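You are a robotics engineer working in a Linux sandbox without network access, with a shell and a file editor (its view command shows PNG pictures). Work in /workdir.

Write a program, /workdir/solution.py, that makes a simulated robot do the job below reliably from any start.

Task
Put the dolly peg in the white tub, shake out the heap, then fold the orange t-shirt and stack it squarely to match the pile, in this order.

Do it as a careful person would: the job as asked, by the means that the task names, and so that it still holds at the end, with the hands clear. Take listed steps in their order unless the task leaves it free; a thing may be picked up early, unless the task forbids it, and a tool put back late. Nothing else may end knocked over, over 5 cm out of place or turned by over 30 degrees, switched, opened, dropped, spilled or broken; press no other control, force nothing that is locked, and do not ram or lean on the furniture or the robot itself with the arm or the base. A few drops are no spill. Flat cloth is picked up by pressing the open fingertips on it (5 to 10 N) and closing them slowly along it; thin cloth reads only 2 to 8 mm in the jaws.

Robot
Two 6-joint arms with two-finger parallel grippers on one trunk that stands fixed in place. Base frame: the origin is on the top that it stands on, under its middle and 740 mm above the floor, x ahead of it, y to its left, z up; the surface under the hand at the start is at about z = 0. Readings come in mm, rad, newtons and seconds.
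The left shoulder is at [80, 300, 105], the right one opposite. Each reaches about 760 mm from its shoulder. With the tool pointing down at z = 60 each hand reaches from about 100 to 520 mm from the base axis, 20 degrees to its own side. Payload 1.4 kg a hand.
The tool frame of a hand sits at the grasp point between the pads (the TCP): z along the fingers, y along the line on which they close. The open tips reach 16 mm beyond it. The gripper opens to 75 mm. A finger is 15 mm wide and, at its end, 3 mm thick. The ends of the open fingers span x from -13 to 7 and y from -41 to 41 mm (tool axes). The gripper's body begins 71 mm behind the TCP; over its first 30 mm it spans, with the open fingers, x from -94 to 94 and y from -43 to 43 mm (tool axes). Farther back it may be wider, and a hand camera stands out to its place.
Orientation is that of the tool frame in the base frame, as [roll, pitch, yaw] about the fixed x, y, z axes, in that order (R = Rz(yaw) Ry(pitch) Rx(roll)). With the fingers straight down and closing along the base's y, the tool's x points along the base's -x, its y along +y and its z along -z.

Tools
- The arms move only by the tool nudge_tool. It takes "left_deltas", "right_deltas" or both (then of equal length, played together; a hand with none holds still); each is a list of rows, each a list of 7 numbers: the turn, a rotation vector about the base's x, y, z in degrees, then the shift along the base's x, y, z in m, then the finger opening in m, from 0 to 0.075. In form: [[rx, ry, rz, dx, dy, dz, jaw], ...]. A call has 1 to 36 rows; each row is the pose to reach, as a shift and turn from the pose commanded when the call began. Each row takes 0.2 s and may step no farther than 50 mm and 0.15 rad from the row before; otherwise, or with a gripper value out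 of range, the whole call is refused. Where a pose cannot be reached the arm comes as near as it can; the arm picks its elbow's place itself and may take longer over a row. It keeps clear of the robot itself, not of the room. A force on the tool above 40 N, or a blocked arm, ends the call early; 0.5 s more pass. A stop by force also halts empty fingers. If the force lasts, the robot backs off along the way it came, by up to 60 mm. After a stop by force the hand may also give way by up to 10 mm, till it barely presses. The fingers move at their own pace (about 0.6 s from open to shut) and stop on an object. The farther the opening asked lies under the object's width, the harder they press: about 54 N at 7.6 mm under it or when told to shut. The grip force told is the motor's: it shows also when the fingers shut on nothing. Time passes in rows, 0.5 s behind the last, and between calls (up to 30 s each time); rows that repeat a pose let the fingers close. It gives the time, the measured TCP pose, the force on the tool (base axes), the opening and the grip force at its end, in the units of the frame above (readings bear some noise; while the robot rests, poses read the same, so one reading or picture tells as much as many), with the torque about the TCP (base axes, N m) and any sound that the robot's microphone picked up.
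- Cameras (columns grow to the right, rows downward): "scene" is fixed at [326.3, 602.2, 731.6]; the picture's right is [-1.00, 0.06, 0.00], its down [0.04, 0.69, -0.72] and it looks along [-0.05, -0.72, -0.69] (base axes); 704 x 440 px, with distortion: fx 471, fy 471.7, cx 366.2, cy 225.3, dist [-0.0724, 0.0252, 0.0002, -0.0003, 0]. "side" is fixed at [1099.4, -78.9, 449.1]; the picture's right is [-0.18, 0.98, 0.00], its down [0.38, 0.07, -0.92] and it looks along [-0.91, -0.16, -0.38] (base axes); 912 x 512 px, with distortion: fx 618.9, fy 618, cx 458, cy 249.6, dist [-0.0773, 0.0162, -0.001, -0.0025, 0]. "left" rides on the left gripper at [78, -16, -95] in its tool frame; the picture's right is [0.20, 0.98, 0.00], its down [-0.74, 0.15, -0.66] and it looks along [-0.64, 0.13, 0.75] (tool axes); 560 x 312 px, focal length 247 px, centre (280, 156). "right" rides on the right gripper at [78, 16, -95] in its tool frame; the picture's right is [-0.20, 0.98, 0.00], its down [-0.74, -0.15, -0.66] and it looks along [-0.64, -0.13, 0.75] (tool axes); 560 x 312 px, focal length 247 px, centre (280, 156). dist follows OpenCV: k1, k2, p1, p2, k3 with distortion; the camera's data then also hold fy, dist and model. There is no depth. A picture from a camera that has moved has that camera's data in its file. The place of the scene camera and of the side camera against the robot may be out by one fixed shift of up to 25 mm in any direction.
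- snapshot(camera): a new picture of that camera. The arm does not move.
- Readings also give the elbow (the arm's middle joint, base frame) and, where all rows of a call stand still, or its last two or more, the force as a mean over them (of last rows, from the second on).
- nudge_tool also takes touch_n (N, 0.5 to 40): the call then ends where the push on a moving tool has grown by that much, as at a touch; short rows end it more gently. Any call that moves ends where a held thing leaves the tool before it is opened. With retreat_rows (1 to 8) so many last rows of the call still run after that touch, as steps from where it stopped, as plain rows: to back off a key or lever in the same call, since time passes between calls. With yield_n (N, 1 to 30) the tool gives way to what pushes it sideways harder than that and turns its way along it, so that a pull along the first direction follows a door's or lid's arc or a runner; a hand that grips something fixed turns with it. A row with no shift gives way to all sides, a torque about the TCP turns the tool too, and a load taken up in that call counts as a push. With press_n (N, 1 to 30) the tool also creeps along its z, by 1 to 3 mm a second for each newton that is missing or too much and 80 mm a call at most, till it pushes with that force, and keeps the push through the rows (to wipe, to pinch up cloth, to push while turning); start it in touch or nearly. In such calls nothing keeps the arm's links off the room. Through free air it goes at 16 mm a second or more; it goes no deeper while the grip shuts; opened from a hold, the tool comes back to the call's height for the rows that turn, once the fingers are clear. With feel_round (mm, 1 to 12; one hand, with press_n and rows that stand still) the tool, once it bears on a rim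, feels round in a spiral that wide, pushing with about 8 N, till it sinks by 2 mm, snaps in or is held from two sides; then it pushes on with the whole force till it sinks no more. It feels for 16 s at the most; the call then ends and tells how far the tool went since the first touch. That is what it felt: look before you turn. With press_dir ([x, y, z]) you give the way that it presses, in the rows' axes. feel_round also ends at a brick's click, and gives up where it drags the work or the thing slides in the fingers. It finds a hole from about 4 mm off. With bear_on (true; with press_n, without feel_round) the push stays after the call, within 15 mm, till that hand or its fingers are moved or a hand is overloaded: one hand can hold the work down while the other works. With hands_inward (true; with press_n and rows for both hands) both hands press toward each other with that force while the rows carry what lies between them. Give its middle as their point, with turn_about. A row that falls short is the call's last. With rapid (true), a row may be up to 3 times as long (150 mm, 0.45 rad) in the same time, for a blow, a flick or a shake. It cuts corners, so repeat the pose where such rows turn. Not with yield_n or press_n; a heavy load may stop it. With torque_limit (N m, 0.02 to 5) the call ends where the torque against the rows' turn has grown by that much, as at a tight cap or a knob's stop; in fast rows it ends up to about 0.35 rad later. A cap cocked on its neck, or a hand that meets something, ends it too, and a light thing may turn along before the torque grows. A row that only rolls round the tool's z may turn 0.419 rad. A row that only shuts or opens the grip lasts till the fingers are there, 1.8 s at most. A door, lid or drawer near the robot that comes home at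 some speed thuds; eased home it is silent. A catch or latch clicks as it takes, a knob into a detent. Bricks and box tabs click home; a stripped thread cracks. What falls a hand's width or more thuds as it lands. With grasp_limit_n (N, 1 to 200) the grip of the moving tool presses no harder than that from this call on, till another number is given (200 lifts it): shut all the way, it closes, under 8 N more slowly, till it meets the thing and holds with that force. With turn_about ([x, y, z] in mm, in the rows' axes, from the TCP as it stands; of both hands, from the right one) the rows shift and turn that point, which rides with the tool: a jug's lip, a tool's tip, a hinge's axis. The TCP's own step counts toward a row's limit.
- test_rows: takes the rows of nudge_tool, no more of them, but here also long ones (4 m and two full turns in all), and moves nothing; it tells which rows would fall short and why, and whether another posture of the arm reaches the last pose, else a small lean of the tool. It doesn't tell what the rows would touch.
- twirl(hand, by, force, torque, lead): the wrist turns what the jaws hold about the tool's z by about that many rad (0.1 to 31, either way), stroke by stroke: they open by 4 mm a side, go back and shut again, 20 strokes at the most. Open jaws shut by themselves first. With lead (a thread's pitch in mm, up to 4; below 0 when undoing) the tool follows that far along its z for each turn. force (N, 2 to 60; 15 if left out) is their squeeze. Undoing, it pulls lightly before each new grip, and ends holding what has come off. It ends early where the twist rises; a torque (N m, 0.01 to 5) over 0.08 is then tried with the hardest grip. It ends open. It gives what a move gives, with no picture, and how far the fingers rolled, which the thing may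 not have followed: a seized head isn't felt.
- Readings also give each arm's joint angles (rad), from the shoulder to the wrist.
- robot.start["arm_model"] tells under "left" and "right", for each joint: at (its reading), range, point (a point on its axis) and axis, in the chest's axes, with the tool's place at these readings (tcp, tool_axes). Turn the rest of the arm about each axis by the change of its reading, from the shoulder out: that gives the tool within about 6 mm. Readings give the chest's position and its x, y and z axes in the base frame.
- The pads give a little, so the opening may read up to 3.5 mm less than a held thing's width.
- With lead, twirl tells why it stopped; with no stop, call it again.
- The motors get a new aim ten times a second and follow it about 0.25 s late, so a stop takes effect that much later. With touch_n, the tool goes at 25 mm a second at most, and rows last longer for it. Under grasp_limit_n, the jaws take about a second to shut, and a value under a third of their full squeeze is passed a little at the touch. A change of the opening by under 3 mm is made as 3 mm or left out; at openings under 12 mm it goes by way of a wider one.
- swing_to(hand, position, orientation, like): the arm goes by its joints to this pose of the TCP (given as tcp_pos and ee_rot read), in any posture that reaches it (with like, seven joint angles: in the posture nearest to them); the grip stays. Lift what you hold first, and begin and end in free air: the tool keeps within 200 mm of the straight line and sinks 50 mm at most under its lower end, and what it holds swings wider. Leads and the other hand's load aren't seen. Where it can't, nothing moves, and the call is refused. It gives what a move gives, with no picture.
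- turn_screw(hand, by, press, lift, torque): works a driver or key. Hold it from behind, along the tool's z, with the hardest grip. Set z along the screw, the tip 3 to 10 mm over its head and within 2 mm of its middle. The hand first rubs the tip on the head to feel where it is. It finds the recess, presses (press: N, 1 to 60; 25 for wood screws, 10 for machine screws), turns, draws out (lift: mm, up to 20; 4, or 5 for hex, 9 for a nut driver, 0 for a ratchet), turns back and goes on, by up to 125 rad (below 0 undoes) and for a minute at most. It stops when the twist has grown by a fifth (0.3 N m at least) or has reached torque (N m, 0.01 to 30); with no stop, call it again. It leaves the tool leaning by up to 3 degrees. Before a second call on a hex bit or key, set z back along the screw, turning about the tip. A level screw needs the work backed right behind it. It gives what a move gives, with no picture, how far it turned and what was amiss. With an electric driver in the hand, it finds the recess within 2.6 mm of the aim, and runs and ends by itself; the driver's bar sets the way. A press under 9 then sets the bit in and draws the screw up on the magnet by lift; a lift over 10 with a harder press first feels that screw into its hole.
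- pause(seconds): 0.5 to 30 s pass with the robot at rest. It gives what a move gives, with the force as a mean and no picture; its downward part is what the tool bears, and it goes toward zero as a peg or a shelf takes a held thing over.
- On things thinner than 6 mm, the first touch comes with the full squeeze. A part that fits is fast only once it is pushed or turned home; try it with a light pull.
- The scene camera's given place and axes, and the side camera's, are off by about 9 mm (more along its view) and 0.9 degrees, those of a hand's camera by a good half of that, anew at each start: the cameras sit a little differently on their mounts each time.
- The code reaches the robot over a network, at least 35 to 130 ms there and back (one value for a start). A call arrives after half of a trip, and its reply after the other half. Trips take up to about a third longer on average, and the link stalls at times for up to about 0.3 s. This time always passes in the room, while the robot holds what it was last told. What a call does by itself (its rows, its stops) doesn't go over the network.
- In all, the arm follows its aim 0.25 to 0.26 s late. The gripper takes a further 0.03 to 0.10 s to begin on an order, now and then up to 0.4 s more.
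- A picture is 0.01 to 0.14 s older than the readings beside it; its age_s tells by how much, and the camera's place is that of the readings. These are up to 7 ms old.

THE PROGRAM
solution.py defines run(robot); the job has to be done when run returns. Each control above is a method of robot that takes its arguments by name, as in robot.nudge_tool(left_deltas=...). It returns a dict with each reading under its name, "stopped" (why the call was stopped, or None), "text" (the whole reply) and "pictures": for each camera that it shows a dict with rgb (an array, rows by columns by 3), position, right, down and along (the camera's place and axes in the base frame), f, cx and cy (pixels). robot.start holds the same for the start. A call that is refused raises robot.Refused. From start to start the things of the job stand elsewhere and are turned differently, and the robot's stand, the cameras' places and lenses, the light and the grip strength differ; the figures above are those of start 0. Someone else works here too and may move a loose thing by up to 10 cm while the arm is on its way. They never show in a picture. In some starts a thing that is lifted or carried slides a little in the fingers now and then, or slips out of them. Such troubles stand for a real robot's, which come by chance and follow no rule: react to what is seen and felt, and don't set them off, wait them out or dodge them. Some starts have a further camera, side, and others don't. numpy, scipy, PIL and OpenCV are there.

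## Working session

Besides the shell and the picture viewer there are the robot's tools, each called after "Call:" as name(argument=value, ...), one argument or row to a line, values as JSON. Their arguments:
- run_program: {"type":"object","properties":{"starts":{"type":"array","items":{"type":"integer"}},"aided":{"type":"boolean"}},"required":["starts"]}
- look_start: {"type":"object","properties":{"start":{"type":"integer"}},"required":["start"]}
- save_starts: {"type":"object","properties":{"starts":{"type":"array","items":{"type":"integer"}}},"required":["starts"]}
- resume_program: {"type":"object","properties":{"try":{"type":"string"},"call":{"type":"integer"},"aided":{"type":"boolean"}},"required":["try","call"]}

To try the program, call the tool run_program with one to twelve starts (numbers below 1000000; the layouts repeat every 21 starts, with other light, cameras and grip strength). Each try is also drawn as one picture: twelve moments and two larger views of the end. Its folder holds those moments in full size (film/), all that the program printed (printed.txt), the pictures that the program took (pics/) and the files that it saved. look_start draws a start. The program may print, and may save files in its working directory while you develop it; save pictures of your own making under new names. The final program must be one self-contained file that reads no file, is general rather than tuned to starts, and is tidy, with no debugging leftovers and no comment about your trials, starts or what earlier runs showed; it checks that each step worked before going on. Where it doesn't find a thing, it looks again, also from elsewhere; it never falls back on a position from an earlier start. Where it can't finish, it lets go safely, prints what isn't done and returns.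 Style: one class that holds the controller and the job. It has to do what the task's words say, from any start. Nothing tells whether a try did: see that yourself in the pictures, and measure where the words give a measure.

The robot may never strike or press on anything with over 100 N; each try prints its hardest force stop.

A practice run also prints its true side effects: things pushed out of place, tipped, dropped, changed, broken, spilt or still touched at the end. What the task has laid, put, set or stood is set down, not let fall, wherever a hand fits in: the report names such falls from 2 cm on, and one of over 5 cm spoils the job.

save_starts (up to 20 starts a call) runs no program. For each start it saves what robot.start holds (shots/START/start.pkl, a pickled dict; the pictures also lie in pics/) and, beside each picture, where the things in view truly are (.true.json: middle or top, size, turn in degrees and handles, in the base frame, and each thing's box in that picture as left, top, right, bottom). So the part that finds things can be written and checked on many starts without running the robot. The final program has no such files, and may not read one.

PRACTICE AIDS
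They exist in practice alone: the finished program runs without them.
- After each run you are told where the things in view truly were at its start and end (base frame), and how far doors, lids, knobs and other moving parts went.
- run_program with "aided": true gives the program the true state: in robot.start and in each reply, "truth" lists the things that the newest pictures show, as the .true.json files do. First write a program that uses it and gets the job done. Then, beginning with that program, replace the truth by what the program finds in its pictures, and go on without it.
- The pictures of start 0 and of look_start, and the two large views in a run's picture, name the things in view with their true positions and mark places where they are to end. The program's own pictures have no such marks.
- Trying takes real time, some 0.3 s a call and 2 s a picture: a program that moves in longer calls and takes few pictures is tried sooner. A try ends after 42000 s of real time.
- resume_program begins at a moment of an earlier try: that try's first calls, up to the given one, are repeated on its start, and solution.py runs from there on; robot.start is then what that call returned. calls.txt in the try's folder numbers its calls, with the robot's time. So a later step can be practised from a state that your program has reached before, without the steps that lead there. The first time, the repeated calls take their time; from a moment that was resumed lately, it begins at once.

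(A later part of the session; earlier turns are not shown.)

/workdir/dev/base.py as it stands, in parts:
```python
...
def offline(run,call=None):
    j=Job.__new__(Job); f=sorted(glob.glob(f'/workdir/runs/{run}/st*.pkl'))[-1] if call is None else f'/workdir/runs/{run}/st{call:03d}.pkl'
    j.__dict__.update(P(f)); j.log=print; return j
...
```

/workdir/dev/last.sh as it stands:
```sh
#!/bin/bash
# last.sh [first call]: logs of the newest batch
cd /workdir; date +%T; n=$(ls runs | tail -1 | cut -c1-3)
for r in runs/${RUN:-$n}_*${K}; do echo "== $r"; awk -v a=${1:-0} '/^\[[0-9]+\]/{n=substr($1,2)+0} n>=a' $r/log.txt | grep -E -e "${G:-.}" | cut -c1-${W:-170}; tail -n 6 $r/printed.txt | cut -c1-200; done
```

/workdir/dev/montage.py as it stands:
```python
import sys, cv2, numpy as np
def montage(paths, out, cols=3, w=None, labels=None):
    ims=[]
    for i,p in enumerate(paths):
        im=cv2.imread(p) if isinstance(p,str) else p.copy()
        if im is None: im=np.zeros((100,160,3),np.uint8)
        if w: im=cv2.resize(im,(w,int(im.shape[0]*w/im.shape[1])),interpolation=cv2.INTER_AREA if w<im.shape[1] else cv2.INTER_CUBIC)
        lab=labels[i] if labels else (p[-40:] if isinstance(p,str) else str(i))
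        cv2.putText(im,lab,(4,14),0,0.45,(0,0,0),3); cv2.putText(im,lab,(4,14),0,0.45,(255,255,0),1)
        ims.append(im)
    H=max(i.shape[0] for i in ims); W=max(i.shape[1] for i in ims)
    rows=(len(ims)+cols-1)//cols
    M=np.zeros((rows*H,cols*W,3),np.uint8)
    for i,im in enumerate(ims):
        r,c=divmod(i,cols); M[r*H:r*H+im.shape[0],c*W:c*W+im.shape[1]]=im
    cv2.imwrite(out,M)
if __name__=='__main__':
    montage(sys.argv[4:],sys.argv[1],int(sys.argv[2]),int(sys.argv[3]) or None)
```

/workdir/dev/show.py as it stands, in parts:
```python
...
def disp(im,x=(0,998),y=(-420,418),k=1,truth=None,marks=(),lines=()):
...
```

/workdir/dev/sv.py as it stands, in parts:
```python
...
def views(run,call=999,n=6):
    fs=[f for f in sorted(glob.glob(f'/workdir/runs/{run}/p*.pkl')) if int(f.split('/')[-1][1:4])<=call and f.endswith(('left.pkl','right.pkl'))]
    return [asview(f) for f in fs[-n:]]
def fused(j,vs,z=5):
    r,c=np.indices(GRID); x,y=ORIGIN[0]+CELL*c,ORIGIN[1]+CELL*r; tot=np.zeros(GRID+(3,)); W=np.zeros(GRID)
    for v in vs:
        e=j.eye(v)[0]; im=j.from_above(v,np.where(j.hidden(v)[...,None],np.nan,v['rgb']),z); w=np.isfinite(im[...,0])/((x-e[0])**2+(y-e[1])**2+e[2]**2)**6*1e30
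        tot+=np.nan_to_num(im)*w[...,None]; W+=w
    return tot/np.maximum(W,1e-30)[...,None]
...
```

Call:
run_program(
  starts=[0,2,3,5,7,8,10,13,1,4,9,12],
  aided=true,
)

```text
start 0: the program ran to its end; ended at 942 s after 786 calls; force stops 0; side effects: tee pile was pushed out of place; picture: runs/042_start0/film.png
truly, at the start (base frame, mm): dolly peg middle [442.0, -236.0, 9.0], turned -20.0 degrees; dolly tub top [552.0, -265.0, 4.0], turned -1.0 degrees; orange t-shirt middle [254.0, -203.0, 32.0], its own corners (two of the hem, then the upper outer ends) [[250.0, -124.0, 1.0], [259.0, -196.0, 1.0], [156.0, -252.0, 1.0], [331.0, -148.0, 1.0]], the middle of its top edge [232.0, -287.0, 5.0], 21% lying open; white tub middle [552.0, -265.0, 23.0], turned -1.0 degrees; folded blue t-shirt middle [807.0, -180.0, 31.0], turned -5.0 degrees; folded white t-shirt middle [819.0, -182.0, 10.0], turned -7.0 degrees
truly, at the end (base frame, mm): dolly peg middle [558.0, -267.0, 13.0], turned 178.0 degrees; dolly tub top [552.0, -266.0, 4.0], turned -1.0 degrees; orange t-shirt middle [687.0, 63.0, 42.0], its own corners (two of the hem, then the upper outer ends) [[598.0, 82.0, 2.0], [673.0, 98.0, 44.0], [654.0, 104.0, 26.0], [639.0, 102.0, 36.0]], the middle of its top edge [699.0, 147.0, 2.0], 29% lying open; folded blue t-shirt middle [686.0, -33.0, 31.0], turned 2.0 degrees; folded white t-shirt middle [681.0, -23.0, 10.0], turned 5.0 degrees; white tub middle [552.0, -266.0, 23.0], turned -1.0 degrees
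size=1.15
144 the cloth is not in the fingers
167 the cloth is not in the fingers

start 2: the program ran to its end; ended at 985 s after 867 calls; force stops 1, the hardest at 54 N; side effects: tee pile was pushed out of place; tee pile was pushed out of place; picture: runs/042_start2/film.png
truly, at the start (base frame, mm): dolly peg middle [447.0, -257.0, 9.0], turned -1.0 degrees; dolly tub top [536.0, -271.0, 4.0], turned 1.0 degrees; orange t-shirt middle [254.0, -203.0, 32.0], its own corners (two of the hem, then the upper outer ends) [[250.0, -124.0, 1.0], [259.0, -196.0, 1.0], [156.0, -252.0, 1.0], [331.0, -148.0, 1.0]], the middle of its top edge [232.0, -287.0, 5.0], 21% lying open; white tub middle [536.0, -271.0, 23.0], turned 1.0 degrees; folded blue t-shirt middle [763.0, -242.0, 31.0], turned 20.0 degrees; folded white t-shirt middle [769.0, -239.0, 10.0], turned 17.0 degrees
truly, at the end (base frame, mm): dolly peg middle [532.0, -285.0, 13.0], turned 4.0 degrees; dolly tub top [528.0, -292.0, 4.0], turned 5.0 degrees; orange t-shirt middle [387.0, -51.0, 36.0], its own corners (two of the hem, then the upper outer ends) [[288.0, -139.0, 47.0], [412.0, -132.0, 30.0], [412.0, 28.0, 21.0], [408.0, 74.0, 1.0]], the middle of its top edge [502.0, 23.0, 2.0], 39% lying open; folded blue t-shirt middle [305.0, -201.0, 28.0], turned -10.0 degrees; white tub middle [528.0, -292.0, 23.0], turned 5.0 degrees; folded white t-shirt middle [343.0, -74.0, 10.0], turned -19.0 degrees
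size=1.0
503 the fingers have come down on something else
553 a move was cut short
570 the fingers have come down on something else
586 the fingers have come down on something else
602 the fingers have come down on something else
618 the fingers have come down on something else

start 3: the program ran to its end; ended at 438 s after 335 calls; force stops 0; side effects: tee pile was pushed out of place; picture: runs/042_start3/film.png
truly, at the start (base frame, mm): dolly peg middle [444.0, -224.0, 9.0], turned 10.0 degrees; dolly tub top [545.0, -240.0, 4.0], turned -1.0 degrees; orange t-shirt middle [254.0, -203.0, 32.0], its own corners (two of the hem, then the upper outer ends) [[250.0, -124.0, 1.0], [259.0, -196.0, 1.0], [156.0, -252.0, 1.0], [331.0, -148.0, 1.0]], the middle of its top edge [232.0, -287.0, 5.0], 21% lying open; white tub middle [545.0, -240.0, 23.0], turned -1.0 degrees; folded blue t-shirt middle [812.0, -163.0, 31.0], turned 30.0 degrees
truly, at the end (base frame, mm): dolly peg middle [549.0, -236.0, 13.0], turned -1.0 degrees; dolly tub top [545.0, -240.0, 4.0], turned -1.0 degrees; orange t-shirt middle [351.0, 191.0, 16.0], its own corners (two of the hem, then the upper outer ends) [[242.0, 120.0, 15.0], [398.0, 141.0, 1.0], [336.0, 247.0, 1.0], [344.0, 202.0, 8.0]], the middle of its top edge [355.0, 321.0, 2.0], 32% lying open; folded blue t-shirt middle [554.0, 36.0, 31.0], turned -17.0 degrees; white tub middle [545.0, -240.0, 23.0], turned -1.0 degrees; folded white t-shirt middle [563.0, 30.0, 10.0], turned -19.0 degrees
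size=1.0
333 RuntimeError('the pile was not found')

start 5: the program ran to its end; ended at 302 s after 245 calls; force stops 0; side effects: none; picture: runs/042_start5/film.png
truly, at the start (base frame, mm): dolly peg middle [454.0, -317.0, 9.0], turned 17.0 degrees; dolly tub top [552.0, -258.0, 4.0], turned -1.0 degrees; orange t-shirt middle [254.0, -203.0, 32.0], its own corners (two of the hem, then the upper outer ends) [[250.0, -124.0, 1.0], [259.0, -196.0, 1.0], [156.0, -252.0, 1.0], [331.0, -148.0, 1.0]], the middle of its top edge [232.0, -287.0, 5.0], 21% lying open; white tub middle [552.0, -258.0, 23.0], turned -1.0 degrees; folded blue t-shirt middle [797.0, -202.0, 31.0], turned -3.0 degrees; folded white t-shirt middle [808.0, -204.0, 10.0], turned -6.0 degrees
truly, at the end (base frame, mm): dolly peg middle [553.0, -257.0, 13.0], turned -1.0 degrees; dolly tub top [552.0, -258.0, 4.0], turned -1.0 degrees; orange t-shirt middle [386.0, 62.0, 4.0], its own corners (two of the hem, then the upper outer ends) [[253.0, 230.0, 15.0], [208.0, -52.0, 11.0], [454.0, -183.0, 4.0], [535.0, 252.0, 3.0]], the middle of its top edge [576.0, 42.0, 2.0], 88% lying open; white tub middle [552.0, -258.0, 23.0], turned -1.0 degrees; folded blue t-shirt middle [797.0, -202.0, 31.0], turned -3.0 degrees; folded white t-shirt middle [808.0, -204.0, 10.0], turned -6.0 degrees
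size=1.0
193 the cloth is not in the fingers
216 the cloth is not in the fingers
239 the cloth is not in the fingers
243 Mishap('the shirt keeps escaping the fingers')

start 7: the program ran to its end; ended at 113 s after 93 calls; force stops 0; side effects: none; picture: runs/042_start7/film.png
truly, at the start (base frame, mm): dolly peg middle [435.0, -298.0, 9.0], turned -18.0 degrees; dolly tub top [536.0, -287.0, 4.0], turned 0.0 degrees; orange t-shirt middle [254.0, -203.0, 32.0], its own corners (two of the hem, then the upper outer ends) [[250.0, -124.0, 1.0], [259.0, -196.0, 1.0], [156.0, -252.0, 1.0], [331.0, -148.0, 1.0]], the middle of its top edge [232.0, -287.0, 5.0], 21% lying open; white tub middle [536.0, -287.0, 23.0], turned 0.0 degrees; folded blue t-shirt middle [745.0, -189.0, 31.0], turned 17.0 degrees; folded white t-shirt middle [749.0, -187.0, 10.0], turned 14.0 degrees
truly, at the end (base frame, mm): dolly peg middle [435.0, -298.0, 9.0], turned -18.0 degrees; dolly tub top [536.0, -287.0, 4.0], turned 0.0 degrees; orange t-shirt middle [254.0, -203.0, 32.0], its own corners (two of the hem, then the upper outer ends) [[250.0, -124.0, 1.0], [259.0, -196.0, 1.0], [156.0, -252.0, 1.0], [331.0, -148.0, 1.0]], the middle of its top edge [232.0, -287.0, 5.0], 21% lying open; white tub middle [536.0, -287.0, 23.0], turned 0.0 degrees; folded blue t-shirt middle [745.0, -189.0, 31.0], turned 17.0 degrees; folded white t-shirt middle [749.0, -187.0, 10.0], turned 14.0 degrees
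size=1.0
91 RuntimeError('the peg did not get into the tub')

start 8: the program ran to its end; ended at 741 s after 589 calls; force stops 0; side effects: tee pile was pushed out of place; tee pile was pushed out of place; picture: runs/042_start8/film.png
truly, at the start (base frame, mm): dolly peg middle [446.0, -225.0, 9.0], turned 15.0 degrees; dolly tub top [552.0, -299.0, 4.0], turned -3.0 degrees; orange t-shirt middle [254.0, -203.0, 32.0], its own corners (two of the hem, then the upper outer ends) [[250.0, -124.0, 1.0], [259.0, -196.0, 1.0], [156.0, -252.0, 1.0], [331.0, -148.0, 1.0]], the middle of its top edge [232.0, -287.0, 5.0], 21% lying open; white tub middle [552.0, -299.0, 23.0], turned -3.0 degrees; folded blue t-shirt middle [770.0, -216.0, 31.0], turned 27.0 degrees; folded white t-shirt middle [781.0, -214.0, 10.0], turned 24.0 degrees
truly, at the end (base frame, mm): dolly peg middle [561.0, -296.0, 13.0], turned -1.0 degrees; dolly tub top [552.0, -299.0, 4.0], turned -3.0 degrees; orange t-shirt middle [249.0, -36.0, 47.0], its own corners (two of the hem, then the upper outer ends) [[136.0, -9.0, 3.0], [320.0, 47.0, 22.0], [241.0, 9.0, 54.0], [246.0, 24.0, 57.0]], the middle of its top edge [259.0, 61.0, 18.0], 32% lying open; folded blue t-shirt middle [243.0, -138.0, 31.0], turned 4.0 degrees; folded white t-shirt middle [265.0, -62.0, 29.0], turned -11.0 degrees
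size=1.15
397 a move was cut short
409 a move was cut short
421 a move was cut short
433 a move was cut short
445 a move was cut short
457 a move was cut short
469 a move was cut short
481 a move was cut short
493 a move was cut short
505 a move was cut short
517 a move was cut short
529 a move was cut short
541 a move was cut short
553 a move was cut short
565 a move was cut short
577 a move was cut short

start 10: the program ran to its end; ended at 744 s after 531 calls; force stops 0; side effects: tee pile was pushed out of place; picture: runs/042_start10/film.png
truly, at the start (base frame, mm): dolly peg middle [438.0, -308.0, 9.0], turned 5.0 degrees; dolly tub top [544.0, -263.0, 4.0], turned 9.0 degrees; orange t-shirt middle [254.0, -203.0, 32.0], its own corners (two of the hem, then the upper outer ends) [[250.0, -124.0, 1.0], [259.0, -196.0, 1.0], [156.0, -252.0, 1.0], [331.0, -148.0, 1.0]], the middle of its top edge [232.0, -287.0, 5.0], 21% lying open; white tub middle [544.0, -263.0, 23.0], turned 9.0 degrees; folded blue t-shirt middle [730.0, -194.0, 31.0], turned 8.0 degrees; folded white t-shirt middle [733.0, -192.0, 10.0], turned 5.0 degrees
truly, at the end (base frame, mm): dolly peg middle [544.0, -264.0, 13.0], turned 8.0 degrees; dolly tub top [544.0, -263.0, 4.0], turned 9.0 degrees; orange t-shirt middle [353.0, 214.0, 16.0], its own corners (two of the hem, then the upper outer ends) [[253.0, 129.0, 4.0], [415.0, 159.0, 1.0], [355.0, 234.0, 1.0], [300.0, 253.0, 1.0]], the middle of its top edge [350.0, 333.0, 2.0], 32% lying open; folded blue t-shirt middle [350.0, -38.0, 31.0], turned 14.0 degrees; folded white t-shirt middle [354.0, -35.0, 10.0], turned 11.0 degrees; white tub middle [544.0, -263.0, 23.0], turned 9.0 degrees
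size=1.15
158 a move was cut short
529 RuntimeError('dev time')

start 13: the program ran to its end; ended at 950 s after 787 calls; force stops 3, the hardest at 82 N; side effects: tee pile was pushed out of place; dolly tub was pushed out of place; picture: runs/042_start13/film.png
truly, at the start (base frame, mm): dolly peg middle [452.0, -244.0, 9.0], turned 11.0 degrees; dolly tub top [550.0, -255.0, 4.0], turned 4.0 degrees; orange t-shirt middle [254.0, -203.0, 32.0], its own corners (two of the hem, then the upper outer ends) [[250.0, -124.0, 1.0], [259.0, -196.0, 1.0], [156.0, -252.0, 1.0], [331.0, -148.0, 1.0]], the middle of its top edge [232.0, -287.0, 5.0], 21% lying open; white tub middle [550.0, -255.0, 23.0], turned 4.0 degrees; folded blue t-shirt middle [734.0, -267.0, 31.0], turned 7.0 degrees; folded white t-shirt middle [738.0, -265.0, 10.0], turned 4.0 degrees
truly, at the end (base frame, mm): dolly peg middle [547.0, -329.0, 13.0], turned 24.0 degrees; dolly tub top [543.0, -334.0, 4.0], turned 24.0 degrees; orange t-shirt middle [407.0, 77.0, 34.0], its own corners (two of the hem, then the upper outer ends) [[372.0, -28.0, 2.0], [537.0, 141.0, 13.0], [392.0, 99.0, 19.0], [382.0, 73.0, 7.0]], the middle of its top edge [358.0, 154.0, 2.0], 29% lying open; folded white t-shirt middle [509.0, 23.0, 10.0], turned 42.0 degrees; folded blue t-shirt middle [519.0, 33.0, 31.0], turned 67.0 degrees; white tub middle [543.0, -334.0, 23.0], turned 24.0 degrees
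size=1.0
433 the fingers have come down on something else
460 a move was cut short
488 a move was cut short
535 a move was cut short
785 RuntimeError('the pile was not found')

start 1: the program ran to its end; ended at 646 s after 499 calls; force stops 1, the hardest at 57 N; side effects: tee pile was pushed out of place; tee pile was pushed out of place; picture: runs/042_start1/film.png
truly, at the start (base frame, mm): dolly peg middle [451.0, -272.0, 9.0], turned 3.0 degrees; dolly tub top [538.0, -276.0, 4.0], turned 2.0 degrees; orange t-shirt middle [236.0, -197.0, 32.0], its own corners (two of the hem, then the upper outer ends) [[240.0, -276.0, 1.0], [231.0, -204.0, 1.0], [334.0, -148.0, 1.0], [159.0, -252.0, 1.0]], the middle of its top edge [258.0, -113.0, 5.0], 21% lying open; white tub middle [538.0, -276.0, 23.0], turned 2.0 degrees; brass thumb nut middle [500.0, 336.0, -185.0], turned -180.0 degrees; brass thumb nut middle [554.0, 336.0, -185.0], turned -180.0 degrees; fretwork board middle [527.0, 228.0, -190.0], turned 180.0 degrees; brass thumb nut middle [608.0, 336.0, -185.0], turned -180.0 degrees; folded blue t-shirt middle [761.0, -186.0, 31.0], turned 28.0 degrees; folded white t-shirt middle [773.0, -184.0, 10.0], turned 25.0 degrees
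truly, at the end (base frame, mm): dolly peg middle [560.0, -314.0, 13.0], turned 16.0 degrees; dolly tub top [558.0, -322.0, 4.0], turned 16.0 degrees; orange t-shirt middle [424.0, 1.0, 41.0], its own corners (two of the hem, then the upper outer ends) [[398.0, -78.0, 43.0], [488.0, 11.0, 25.0], [473.0, 76.0, 22.0], [336.0, 69.0, 5.0]], the middle of its top edge [437.0, 161.0, 3.0], 33% lying open; folded white t-shirt middle [422.0, -24.0, 10.0], turned 6.0 degrees; folded blue t-shirt middle [456.0, -143.0, 31.0], turned 20.0 degrees; white tub middle [558.0, -322.0, 23.0], turned 16.0 degrees
size=0.9
315 a move was cut short
497 RuntimeError('the pile was not found')

start 4: the program ran to its end; ended at 898 s after 713 calls; force stops 3, the hardest at 40 N; side effects: tee pile was pushed out of place; picture: runs/042_start4/film.png
truly, at the start (base frame, mm): dolly peg middle [447.0, -279.0, 9.0], turned 13.0 degrees; dolly tub top [542.0, -308.0, 4.0], turned 4.0 degrees; orange t-shirt middle [236.0, -197.0, 32.0], its own corners (two of the hem, then the upper outer ends) [[240.0, -276.0, 1.0], [231.0, -204.0, 1.0], [334.0, -148.0, 1.0], [159.0, -252.0, 1.0]], the middle of its top edge [258.0, -113.0, 5.0], 21% lying open; white tub middle [542.0, -308.0, 23.0], turned 4.0 degrees; folded blue t-shirt middle [777.0, -206.0, 31.0], turned 20.0 degrees; folded white t-shirt middle [783.0, -204.0, 10.0], turned 18.0 degrees; slab glass board middle [97.0, 228.0, -196.0], turned 180.0 degrees
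truly, at the end (base frame, mm): dolly peg middle [544.0, -306.0, 13.0], turned 6.0 degrees; dolly tub top [542.0, -311.0, 4.0], turned 6.0 degrees; orange t-shirt middle [338.0, 33.0, 19.0], its own corners (two of the hem, then the upper outer ends) [[224.0, -132.0, 9.0], [421.0, -113.0, 43.0], [306.0, 110.0, 19.0], [341.0, 109.0, 1.0]], the middle of its top edge [320.0, 203.0, 2.0], 53% lying open; folded blue t-shirt middle [334.0, -135.0, 31.0], turned 6.0 degrees; folded white t-shirt middle [338.0, -96.0, 10.0], turned -11.0 degrees; white tub middle [542.0, -311.0, 23.0], turned 6.0 degrees
size=0.9
541 a move was cut short
555 a move was cut short
568 a move was cut short
581 a move was cut short
594 a move was cut short
607 a move was cut short
620 a move was cut short
633 a move was cut short
646 a move was cut short
660 a move was cut short
673 a move was cut short
687 a move was cut short
701 a move was cut short

start 9: the program ran to its end; ended at 865 s after 625 calls; force stops 0; side effects: tee pile was pushed out of place; tee pile was pushed out of place; picture: runs/042_start9/film.png
truly, at the start (base frame, mm): dolly peg middle [439.0, -282.0, 9.0], turned 26.0 degrees; dolly tub top [551.0, -314.0, 4.0], turned -8.0 degrees; orange t-shirt middle [236.0, -197.0, 32.0], its own corners (two of the hem, then the upper outer ends) [[240.0, -276.0, 1.0], [231.0, -204.0, 1.0], [334.0, -148.0, 1.0], [159.0, -252.0, 1.0]], the middle of its top edge [258.0, -113.0, 5.0], 21% lying open; white tub middle [551.0, -314.0, 23.0], turned -8.0 degrees; fretwork board middle [527.0, 228.0, -190.0], turned 180.0 degrees; folded blue t-shirt middle [774.0, -156.0, 31.0], turned -19.0 degrees; folded white t-shirt middle [779.0, -161.0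, 10.0], turned -22.0 degrees
truly, at the end (base frame, mm): dolly peg middle [555.0, -314.0, 13.0], turned -8.0 degrees; dolly tub top [551.0, -314.0, 4.0], turned -8.0 degrees; orange t-shirt middle [351.0, -70.0, 43.0], its own corners (two of the hem, then the upper outer ends) [[258.0, -158.0, 59.0], [419.0, -82.0, 28.0], [408.0, -17.0, 22.0], [332.0, 55.0, 1.0]], the middle of its top edge [432.0, 36.0, 15.0], 37% lying open; folded blue t-shirt middle [314.0, -191.0, 31.0], turned -1.0 degrees; folded white t-shirt middle [343.0, -100.0, 10.0], turned -10.0 degrees; white tub middle [551.0, -314.0, 23.0], turned -8.0 degrees
size=0.9
171 the cloth is not in the fingers
194 the cloth is not in the fingers
217 the cloth is not in the fingers
623 RuntimeError('dev time')

start 12: the program ran to its end; ended at 1010 s after 766 calls; force stops 1, the hardest at 40 N; side effects: tee pile was pushed out of place; tee pile was pushed out of place; picture: runs/042_start12/film.png
truly, at the start (base frame, mm): dolly peg middle [434.0, -232.0, 9.0], turned -15.0 degrees; dolly tub top [554.0, -295.0, 4.0], turned -9.0 degrees; orange t-shirt middle [236.0, -197.0, 32.0], its own corners (two of the hem, then the upper outer ends) [[240.0, -276.0, 1.0], [231.0, -204.0, 1.0], [334.0, -148.0, 1.0], [159.0, -252.0, 1.0]], the middle of its top edge [258.0, -113.0, 5.0], 21% lying open; white tub middle [554.0, -295.0, 23.0], turned -9.0 degrees; folded blue t-shirt middle [762.0, -174.0, 31.0], turned 11.0 degrees; folded white t-shirt middle [764.0, -172.0, 10.0], turned 9.0 degrees
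truly, at the end (base frame, mm): dolly peg middle [559.0, -296.0, 13.0], turned 174.0 degrees; dolly tub top [554.0, -295.0, 4.0], turned -9.0 degrees; orange t-shirt middle [712.0, -43.0, 48.0], its own corners (two of the hem, then the upper outer ends) [[825.0, -105.0, 36.0], [639.0, -21.0, 33.0], [635.0, -5.0, 34.0], [696.0, -118.0, 22.0]], the middle of its top edge [599.0, -40.0, 4.0], 32% lying open; folded white t-shirt middle [730.0, -49.0, 10.0], turned 92.0 degrees; folded blue t-shirt middle [784.0, -22.0, 31.0], turned 118.0 degrees; white tub middle [554.0, -295.0, 23.0], turned -9.0 degrees
size=1.0
440 a move was cut short
475 a move was cut short
570 the fingers have come down on something else
582 the fingers have come down on something else
```

```bash
cd /workdir; G='^(P |HOME|RELEASE|LAY|MEASURE|MISHAP|HUNG)' W=110 bash dev/last.sh | grep -v -E '^[0-9]+ (the|a move)' | cut -c1-110 | awk '/^==/{printf "\n%s\n",$0;next}{printf "%s; ",$0}' | sed 's/RELEASE/R/g; s/MEASURE/M/g' | cut -c1-900
```

```text
20:07:08; 
== runs/042_start0
P {'t3': (42, 20), 't4': (40, 13), 'tl': 0.75, 'tr': 1.25, 'size': 1.15, 'end': 0, 'low': 60}; HOME (814,-166) 87 (222,185); HUNG 115 shake_out 523; R 122 shake_out; MISHAP the cloth is not in the fingers; R 145 put_down; MISHAP the cloth is not in the fingers; R 168 put_down; HUNG 195 spread 332; R 196 spread; M (176,38) [ 1.   -0.05] (312,402,125538); M (173,37) [ 1.   -0.04] (312,402,125956); HUNG 235 tuck_left 439; R 236 tuck_left; R 259 tuck_right; R 282 pleat; LAY (363,-30) 87; R 416 lay_on; size=1.15; 
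== runs/042_start1
P {'t3': (42, 20), 't4': (40, 13), 'tl': 0.75, 'tr': 1.25, 'size': 0.9, 'end': 0, 'low': 60}; HOME (755,-184) 119 (225,187); HUNG 123 shake_out 530; R 130 shake_out; HUNG 157 spread 333; R 158 spread; HUNG 185 spread 330; R 186 spread; HUNG 214 spread 350; R 215 spread; M (171,3) [0.96 0.27] (318,434,133090); M (170,3) [0.96 0.27] (319,434,132482); HUNG 252 tuck_left 414; R 253 tuck_left; R 276 tuck_right; R 299 pleat; LAY (371,-53) 98; R 415 lay_on; size=0.9; 497 RuntimeError('the pile was not found'); 
== runs/042_start10
P {'t3': (42, 20), 't4': (40, 13), 'tl': 0.75, 'tr': 1.25, 'size': 1.15, 'end': 0, 'low': 60}; HOME (731,-190) 99 (220,185); HUNG 101 shake_out 372; R 108 shake_out; HUNG 138 spread 400; R 139 spread; M (173,-135) [0.57 0.82] (118,436,71634); MISHAP a move was cut short; R 158 put_down; HUNG 190 spread 377; R 191 spread; M (181,-90) [0.56 0.83] (122,407,65174); HUNG 221 shake_out 388; R 228 shake_out; HUNG 258 spread 358; R 259 spread; HUNG 286 shake_out 512; R 293 shake_out; HUNG 320 spread 331; R 321 spread; M (168,26) [1.   0.06] (311,407,130768); M (167,26) [1.   0.06] (309,407,130534); HUNG 356 tuck_left 361; R 357 tuck_left; R 380 tuck_right; R 403 pleat; size=1.15; 529 RuntimeError('dev time'); 
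== runs/042_start12
P {'t3': (42, 20), 't4': (40, 13), 'tl': 0.75, 'tr': 1.25, 'size': 1.0, 'end': 0, 'low': 60}; HOME (759,-170) 103 (225,185); HUNG 105 shake_out 527; R 112 shake_out; HUNG 140 spread 353; R 141 spread; HUNG 171 spread 330; R 172 spread; HUNG 198 spread 305; R 199 spread; M (169,61) [1.   0.03] (306,391,119916); M (168,62) [1.   0.01] (306,390,119924); HUNG 241 tuck_left 431; R 242 tuck_left; R 268 tuck_right; R 291 pleat; LAY (338,-66) 94; R 395 lay_on; size=1.0; 
== runs/042_start13
P {'t3': (42, 20), 't4': (40, 13), 'tl': 0.75, 'tr': 1.25, 'size': 1.0, 'end': 0, 'low': 60}; HOME (730,-281) 96 (221,186); HUNG 107 shake_out 521; R 114 shake_out; HUNG 142 spread 350; R 143 spread; M (171,62) [1.   0.02] (308,402,127724); M (171,62) [1.   0.02] (308,400,127496); HUNG 179 tuck_left 390; R 180 tuck_left; R 203 tuck_right; R 226 pleat; LAY (374,-65) 97; R 394 lay_on; size=1.0; 785 RuntimeError('the pile was not found'); 
== runs/042_start2
P {'t3': (42, 20), 't4': (40, 13), 'tl': 0.75, 'tr': 1.25, 'size': 1.0, 'end': 0, 'low': 60}; HOME (770,-244) 111 (223,185); HUNG 105 shake_out 464; R 112 shake_out; HUNG 139 spread 331; R 140 spread; M (149,48) [ 1.   -0.07] (315,429,140020); M (147,47) [ 1.   -0.05] (318,428,139850); HUNG 177 tuck_left 422; R 178 tuck_left; R 201 tuck_right; R 224 pleat; LAY (329,-75) 75; R 472 lay_on; 
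== runs/042_start3
P {'t3': (42, 20), 't4': (40, 13), 'tl': 0.75, 'tr': 1.25, 'size': 1.0, 'end': 0, 'low': 60}; HOME (826,-153) 121 (221,185); HUNG 105 shake_out 463; R 112 shake_out; HUNG 140 spread 351; R 141 spread; M (152,22) [1.   0.07] (305,430,133794); M (151,22) [1.   0.07] (305,432,133906); HUNG 178 tuck_left 416; R 179 tuck_left; R 202 tuck_right; R 225 pleat; size=1.0; 333 RuntimeError('the pile was not found'); 
== runs/042_start4
P {'t3': (42, 20), 't4': (40, 13), 'tl': 0.75, 'tr': 1.25, 'size': 0.9, 'end': 0, 'low': 60}; HOME (784,-199) 111 (220,189); HUNG 105 shake_out 520; R 112 shake_out; HUNG 139 spread 334; R 140 spread; HUNG 167 spread 326; R 168 spread; HUNG 195 spread 329; R 196 spread; M (168,49) [0.99 0.13] (316,385,124200); M (169,50) [0.99 0.13] (315,383,123610); HUNG 233 tuck_left 364; R 234 tuck_left; R 260 tuck_right; R 283 pleat; LAY (283,-87) 77; R 433 lay_on; 
== runs/042_start5
P {'t3': (42, 20), 't4': (40, 13), 'tl': 0.75, 'tr': 1.25, 'size': 1.0, 'end': 0, 'low': 60}; HOME (806,-196) 88 (222,189); HUNG 125 shake_out 528; R 132 shake_out; HUNG 160 spread 352; R 161 spread; M (169,61) [ 1.   -0.06] (307,408,134088); M (168,63) [ 1.   -0.07] (306,408,134244); MISHAP the cloth is not in the fingers; R 194 put_down; M (172,67) [ 1.   -0.07] (314,405,135254); MISHAP the cloth is not in the fingers; R 217 put_down; M (174,77) [ 1.   -0.08] (313,406,133694); MISHAP the cloth is not in the fingers; R 240 put_down; size=1.0; 243 Mishap('the shirt keeps escaping the fingers'); 
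== runs/042_start7
P {'t3': (42, 20), 't4': (40, 13), 'tl': 0.75, 'tr': 1.25, 'size': 1.0, 'end': 0, 'low': 60}; size=1.0; 91 RuntimeError('the peg did not get into the tub'); 
== runs/042_start8
P {'t3': (42, 20), 't4': (40, 13), 'tl': 0.75, 'tr': 1.25, 'size': 1.15, 'end': 0, 'low': 60}; HOME (786,-211) 119 (222,188); HUNG 108 shake_out 536; R 115 shake_out; HUNG 143 spread 351; R 144 spread; M (145,22) [1.   0.09] (302,430,138198); M (144,17) [0.99 0.1 ] (307,431,138882); HUNG 180 tuck_left 394; R 181 tuck_left; R 204 tuck_right; R 227 pleat; LAY (259,-38) 78; R 373 lay_on; 
== runs/042_start9
P {'t3': (42, 20), 't4': (40, 13), 'tl': 0.75, 'tr': 1.25, 'size': 0.9, 'end': 0, 'low': 60}; HOME (780,-165) 72 (222,184); HUNG 107 shake_out 369; R 114 shake_out; HUNG 142 shake_out 378; R 149 shake_out; MISHAP the cloth is not in the fingers; R 172 put_down; MISHAP the cloth is not in the fingers; R 195 put_down; MISHAP the cloth is not in the fingers; R 217 put_down; HUNG 244 spread 331; R 245 spread; HUNG 272 spread 330; R 273 spread; HUNG 303 shake_out 523; R 310 shake_out; HUNG 336 shake_out 472; R 343 shake_out; HUNG 370 spread 329; R 371 spread; M (174,65) [1.   0.01] (315,396,126114); M (173,63) [1.   0.03] (313,395,126106); HUNG 409 tuck_left 417; R 410 tuck_left; R 433 tuck_right; R 456 pleat; LAY (331,-87) 81; R 618 lay_on; size=0.9; 623 RuntimeError('dev time'); 
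```

View /workdir/runs/042_start0/film.png

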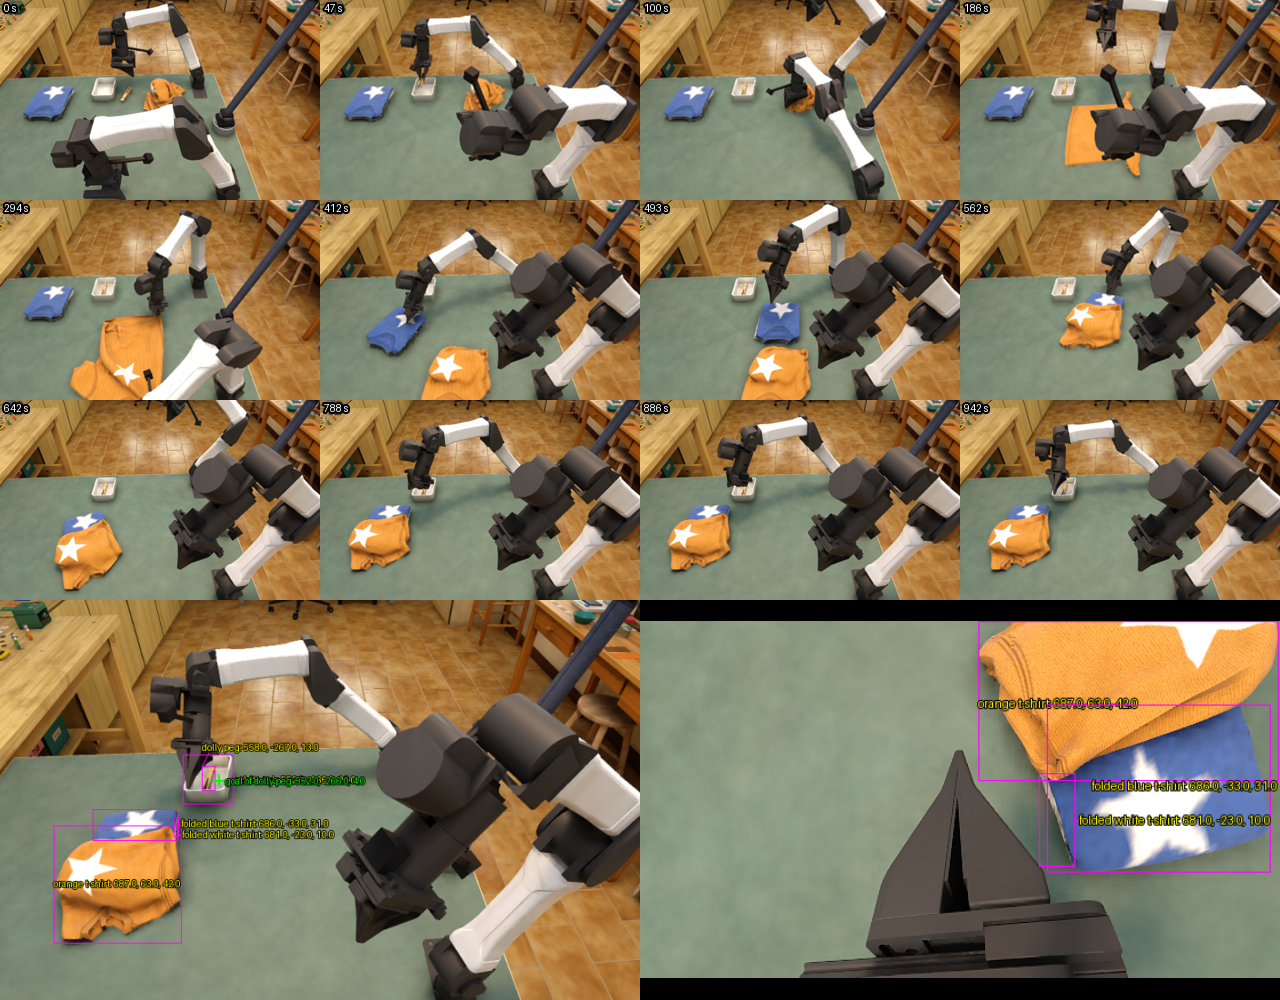

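```bash
cd /workdir; cat > dev/stage.py <<'E'
"""stage.py RUN marker [k-th LOOK after the last marker]: fused top views"""
import sys; sys.path.insert(0,'/workdir/dev')
from sv import *
import re
run,mark=sys.argv[1:3]; only=sys.argv[3:]; ims=[];labs=[]
k=float(os.environ.get('S',1)); X=eval(os.environ.get('X','(120,640)')); Y=eval(os.environ.get('Y','(-200,400)'))
for d in sorted(glob.glob(f'/workdir/runs/{run}_*'),key=lambda d:int(d.split('start')[-1].split('_')[0])):
    r=d.split('/')[-1]
    if only and r.split('start')[-1] not in only: continue
    L=open(d+'/log.txt').read().split('\n')
    for m in mark.split(','):
      idx=[i for i,l in enumerate(L) if re.match(r'RELEASE \d+ '+m,l)]
      for i0 in idx[-int(os.environ.get('N',1)):]:
        look=[l for l in L[i0:] if l.startswith('LOOK')]
        if not look: continue
        call=int(look[0].split()[1]); j=offline(r,call); vs=views(r,call,6)
        T=[]
        if os.environ.get('T',1):
            f=glob.glob(f'{d}/p{call+1:03d}_side.pkl'); T=(P(f[0])['truth'] if f else vs[-1]['truth']) or []
        ims.append(disp(fused(j,vs,float(os.environ.get('Z',8))),X,Y,k,T)); labs.append(f'{r[4:]} {m} {call} '+(open(d+'/printed.txt').readline().strip() if os.environ.get('V',1) else ''))
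montage(ims,'/workdir/view/a.png',min(len(ims),int(os.environ.get('C',max(1,1650//ims[0].shape[1])))),None,labs)
E
S=1.3 python3 dev/stage.py 042 tuck_right; cp view/a.png view/b.png; S=1.3 python3 dev/stage.py 042 pleat
```

```text
(no output)
```

View /workdir/view/b.png

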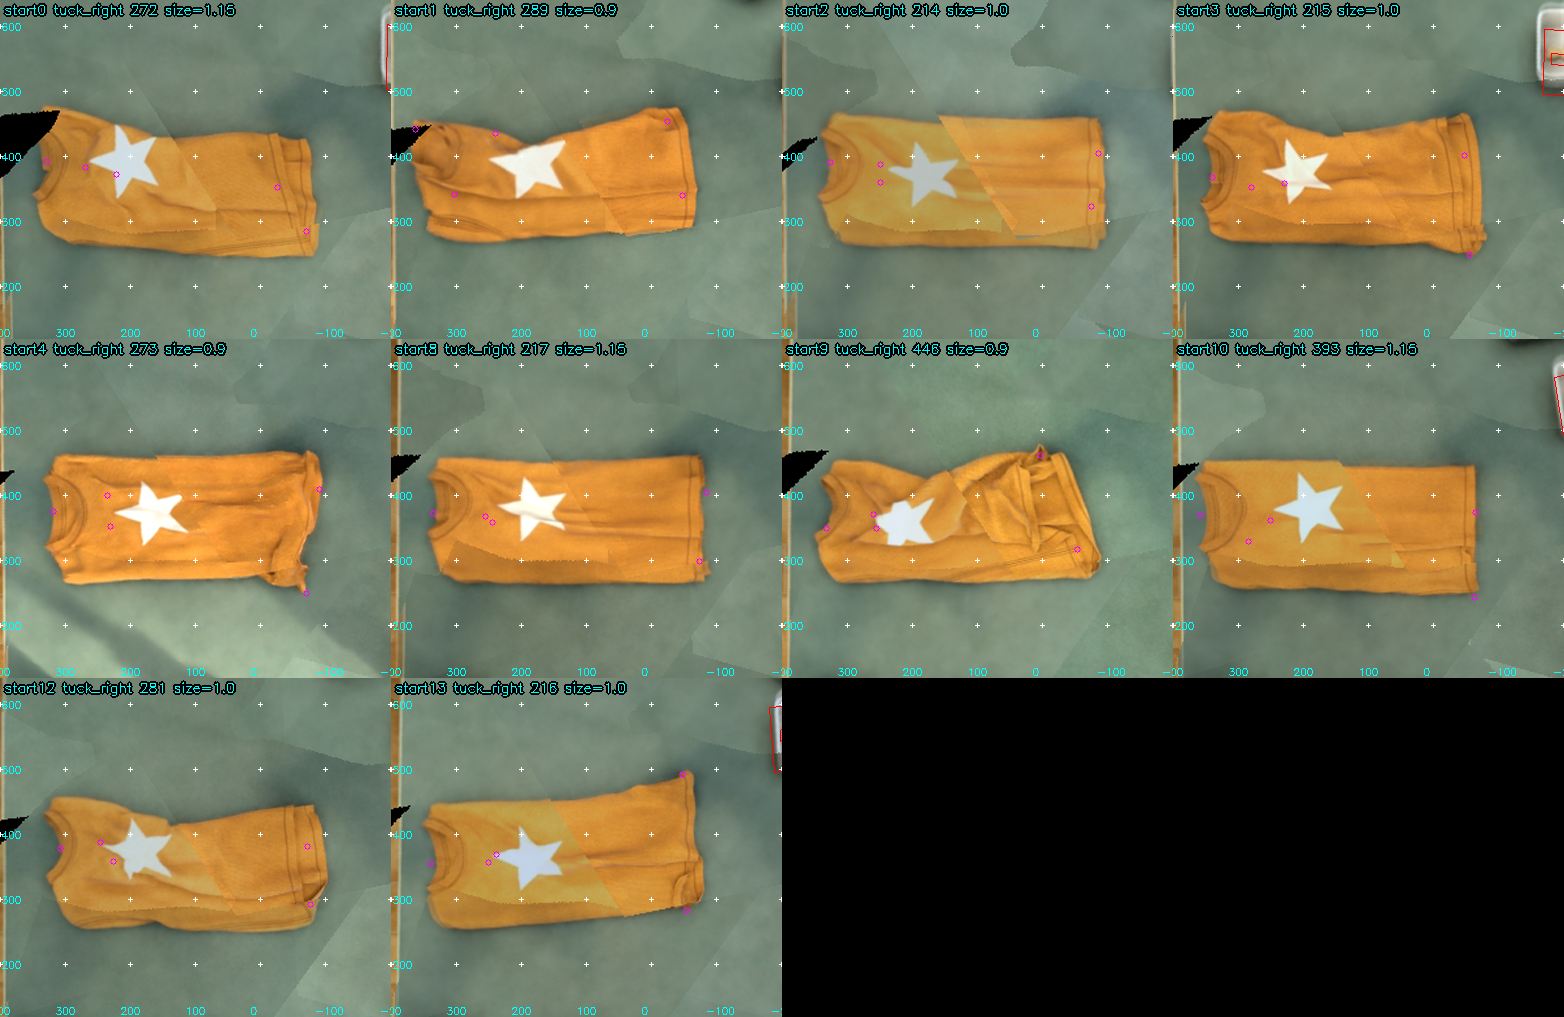

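View /workdir/view/a.png

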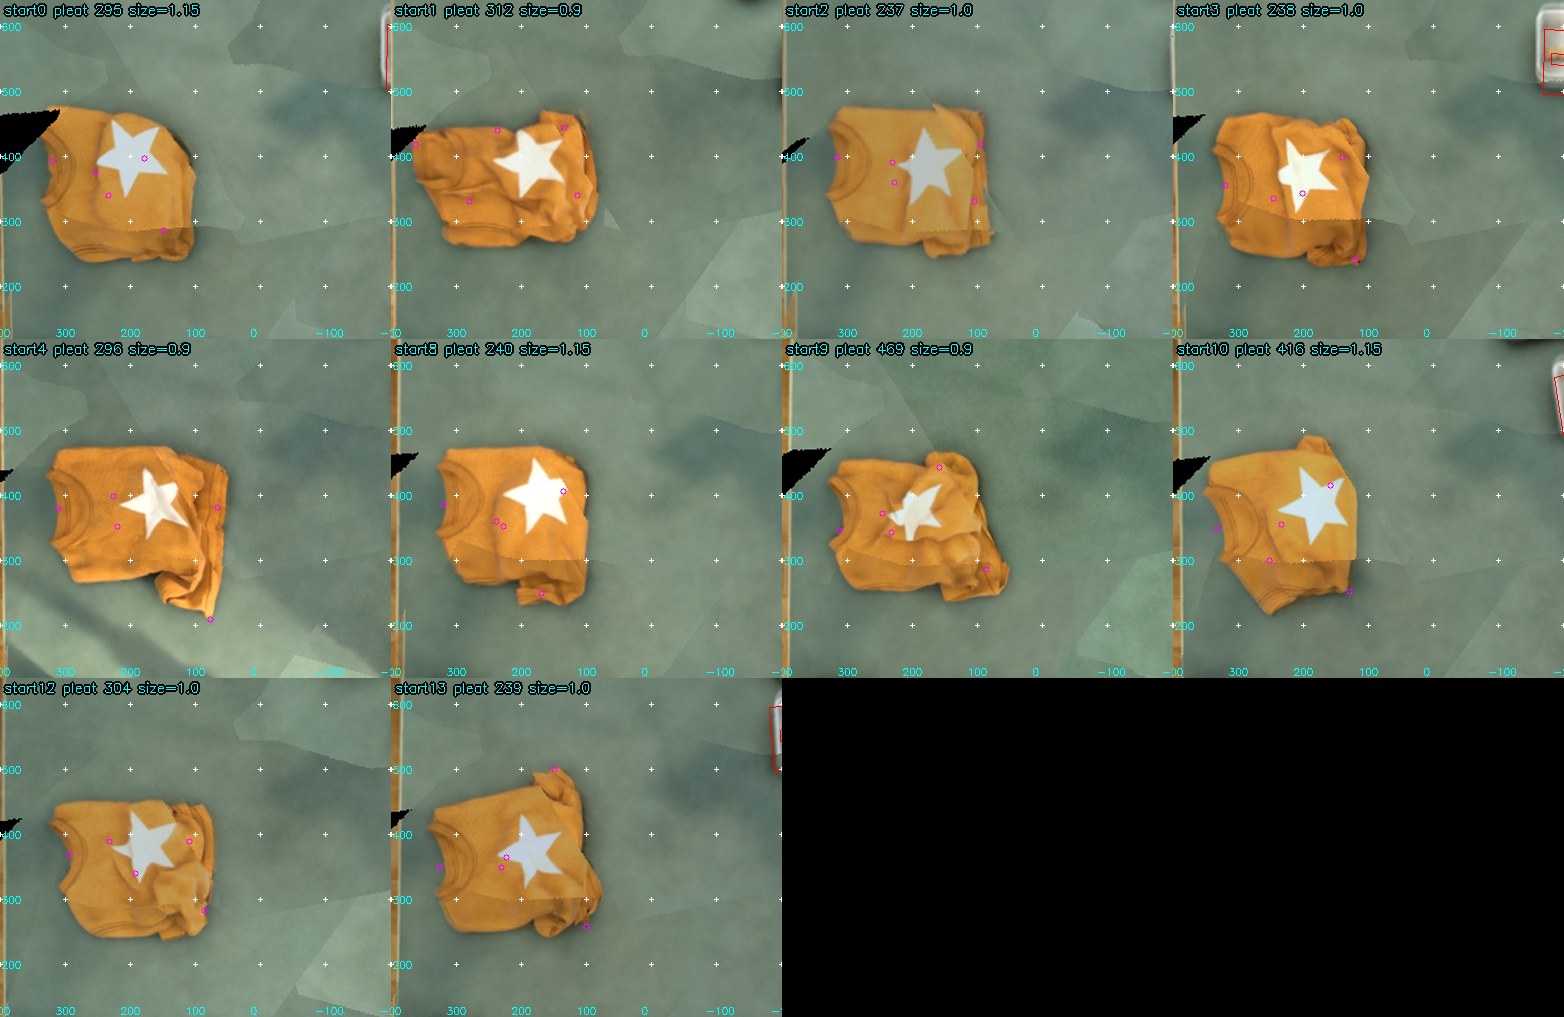

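```bash
cd /workdir; Z=45 S=1.2 Y='(-330,300)' X='(100,620)' python3 dev/stage.py 042 lay_on; cp view/a.png view/b.png; cat > dev/rel.py <<'E'
"""rel.py RUN marker cam offset x0,y0,x1,y1 : crops of scene/side pictures near a RELEASE marker"""
import sys,glob,re,cv2,os; sys.path.insert(0,'/workdir/dev')
from montage import montage
run,mark,cam,box=sys.argv[1:5]; x0,y0,x1,y1=eval(box); only=sys.argv[5:]; ims=[];labs=[]; k=float(os.environ.get('S',1)); nth=int(os.environ.get('NTH',0))
for d in sorted(glob.glob(f'/workdir/runs/{run}_*'),key=lambda d:int(d.split('start')[-1].split('_')[0])):
    if only and d.split('start')[-1] not in only: continue
    c=re.findall(r'RELEASE (\d+) '+mark,open(d+'/log.txt').read())
    if not c: continue
    fs=[f for f in sorted(glob.glob(f'{d}/p*_{cam}.png')) if int(f.split('/')[-1][1:4])>int(c[-1])]
    if len(fs)>nth: ims.append(cv2.resize(cv2.imread(fs[nth])[y0:y1,x0:x1],None,fx=k,fy=k,interpolation=cv2.INTER_CUBIC)); labs.append(d.split('_')[1]+' '+fs[nth].split('/')[-1])
montage(ims,'/workdir/view/a.png',min(len(ims),max(1,1650//ims[0].shape[1])),None,labs)
E
S=1.5 python3 dev/rel.py 042 pleat scene 230,170,500,400
```

```text
(no output)
```

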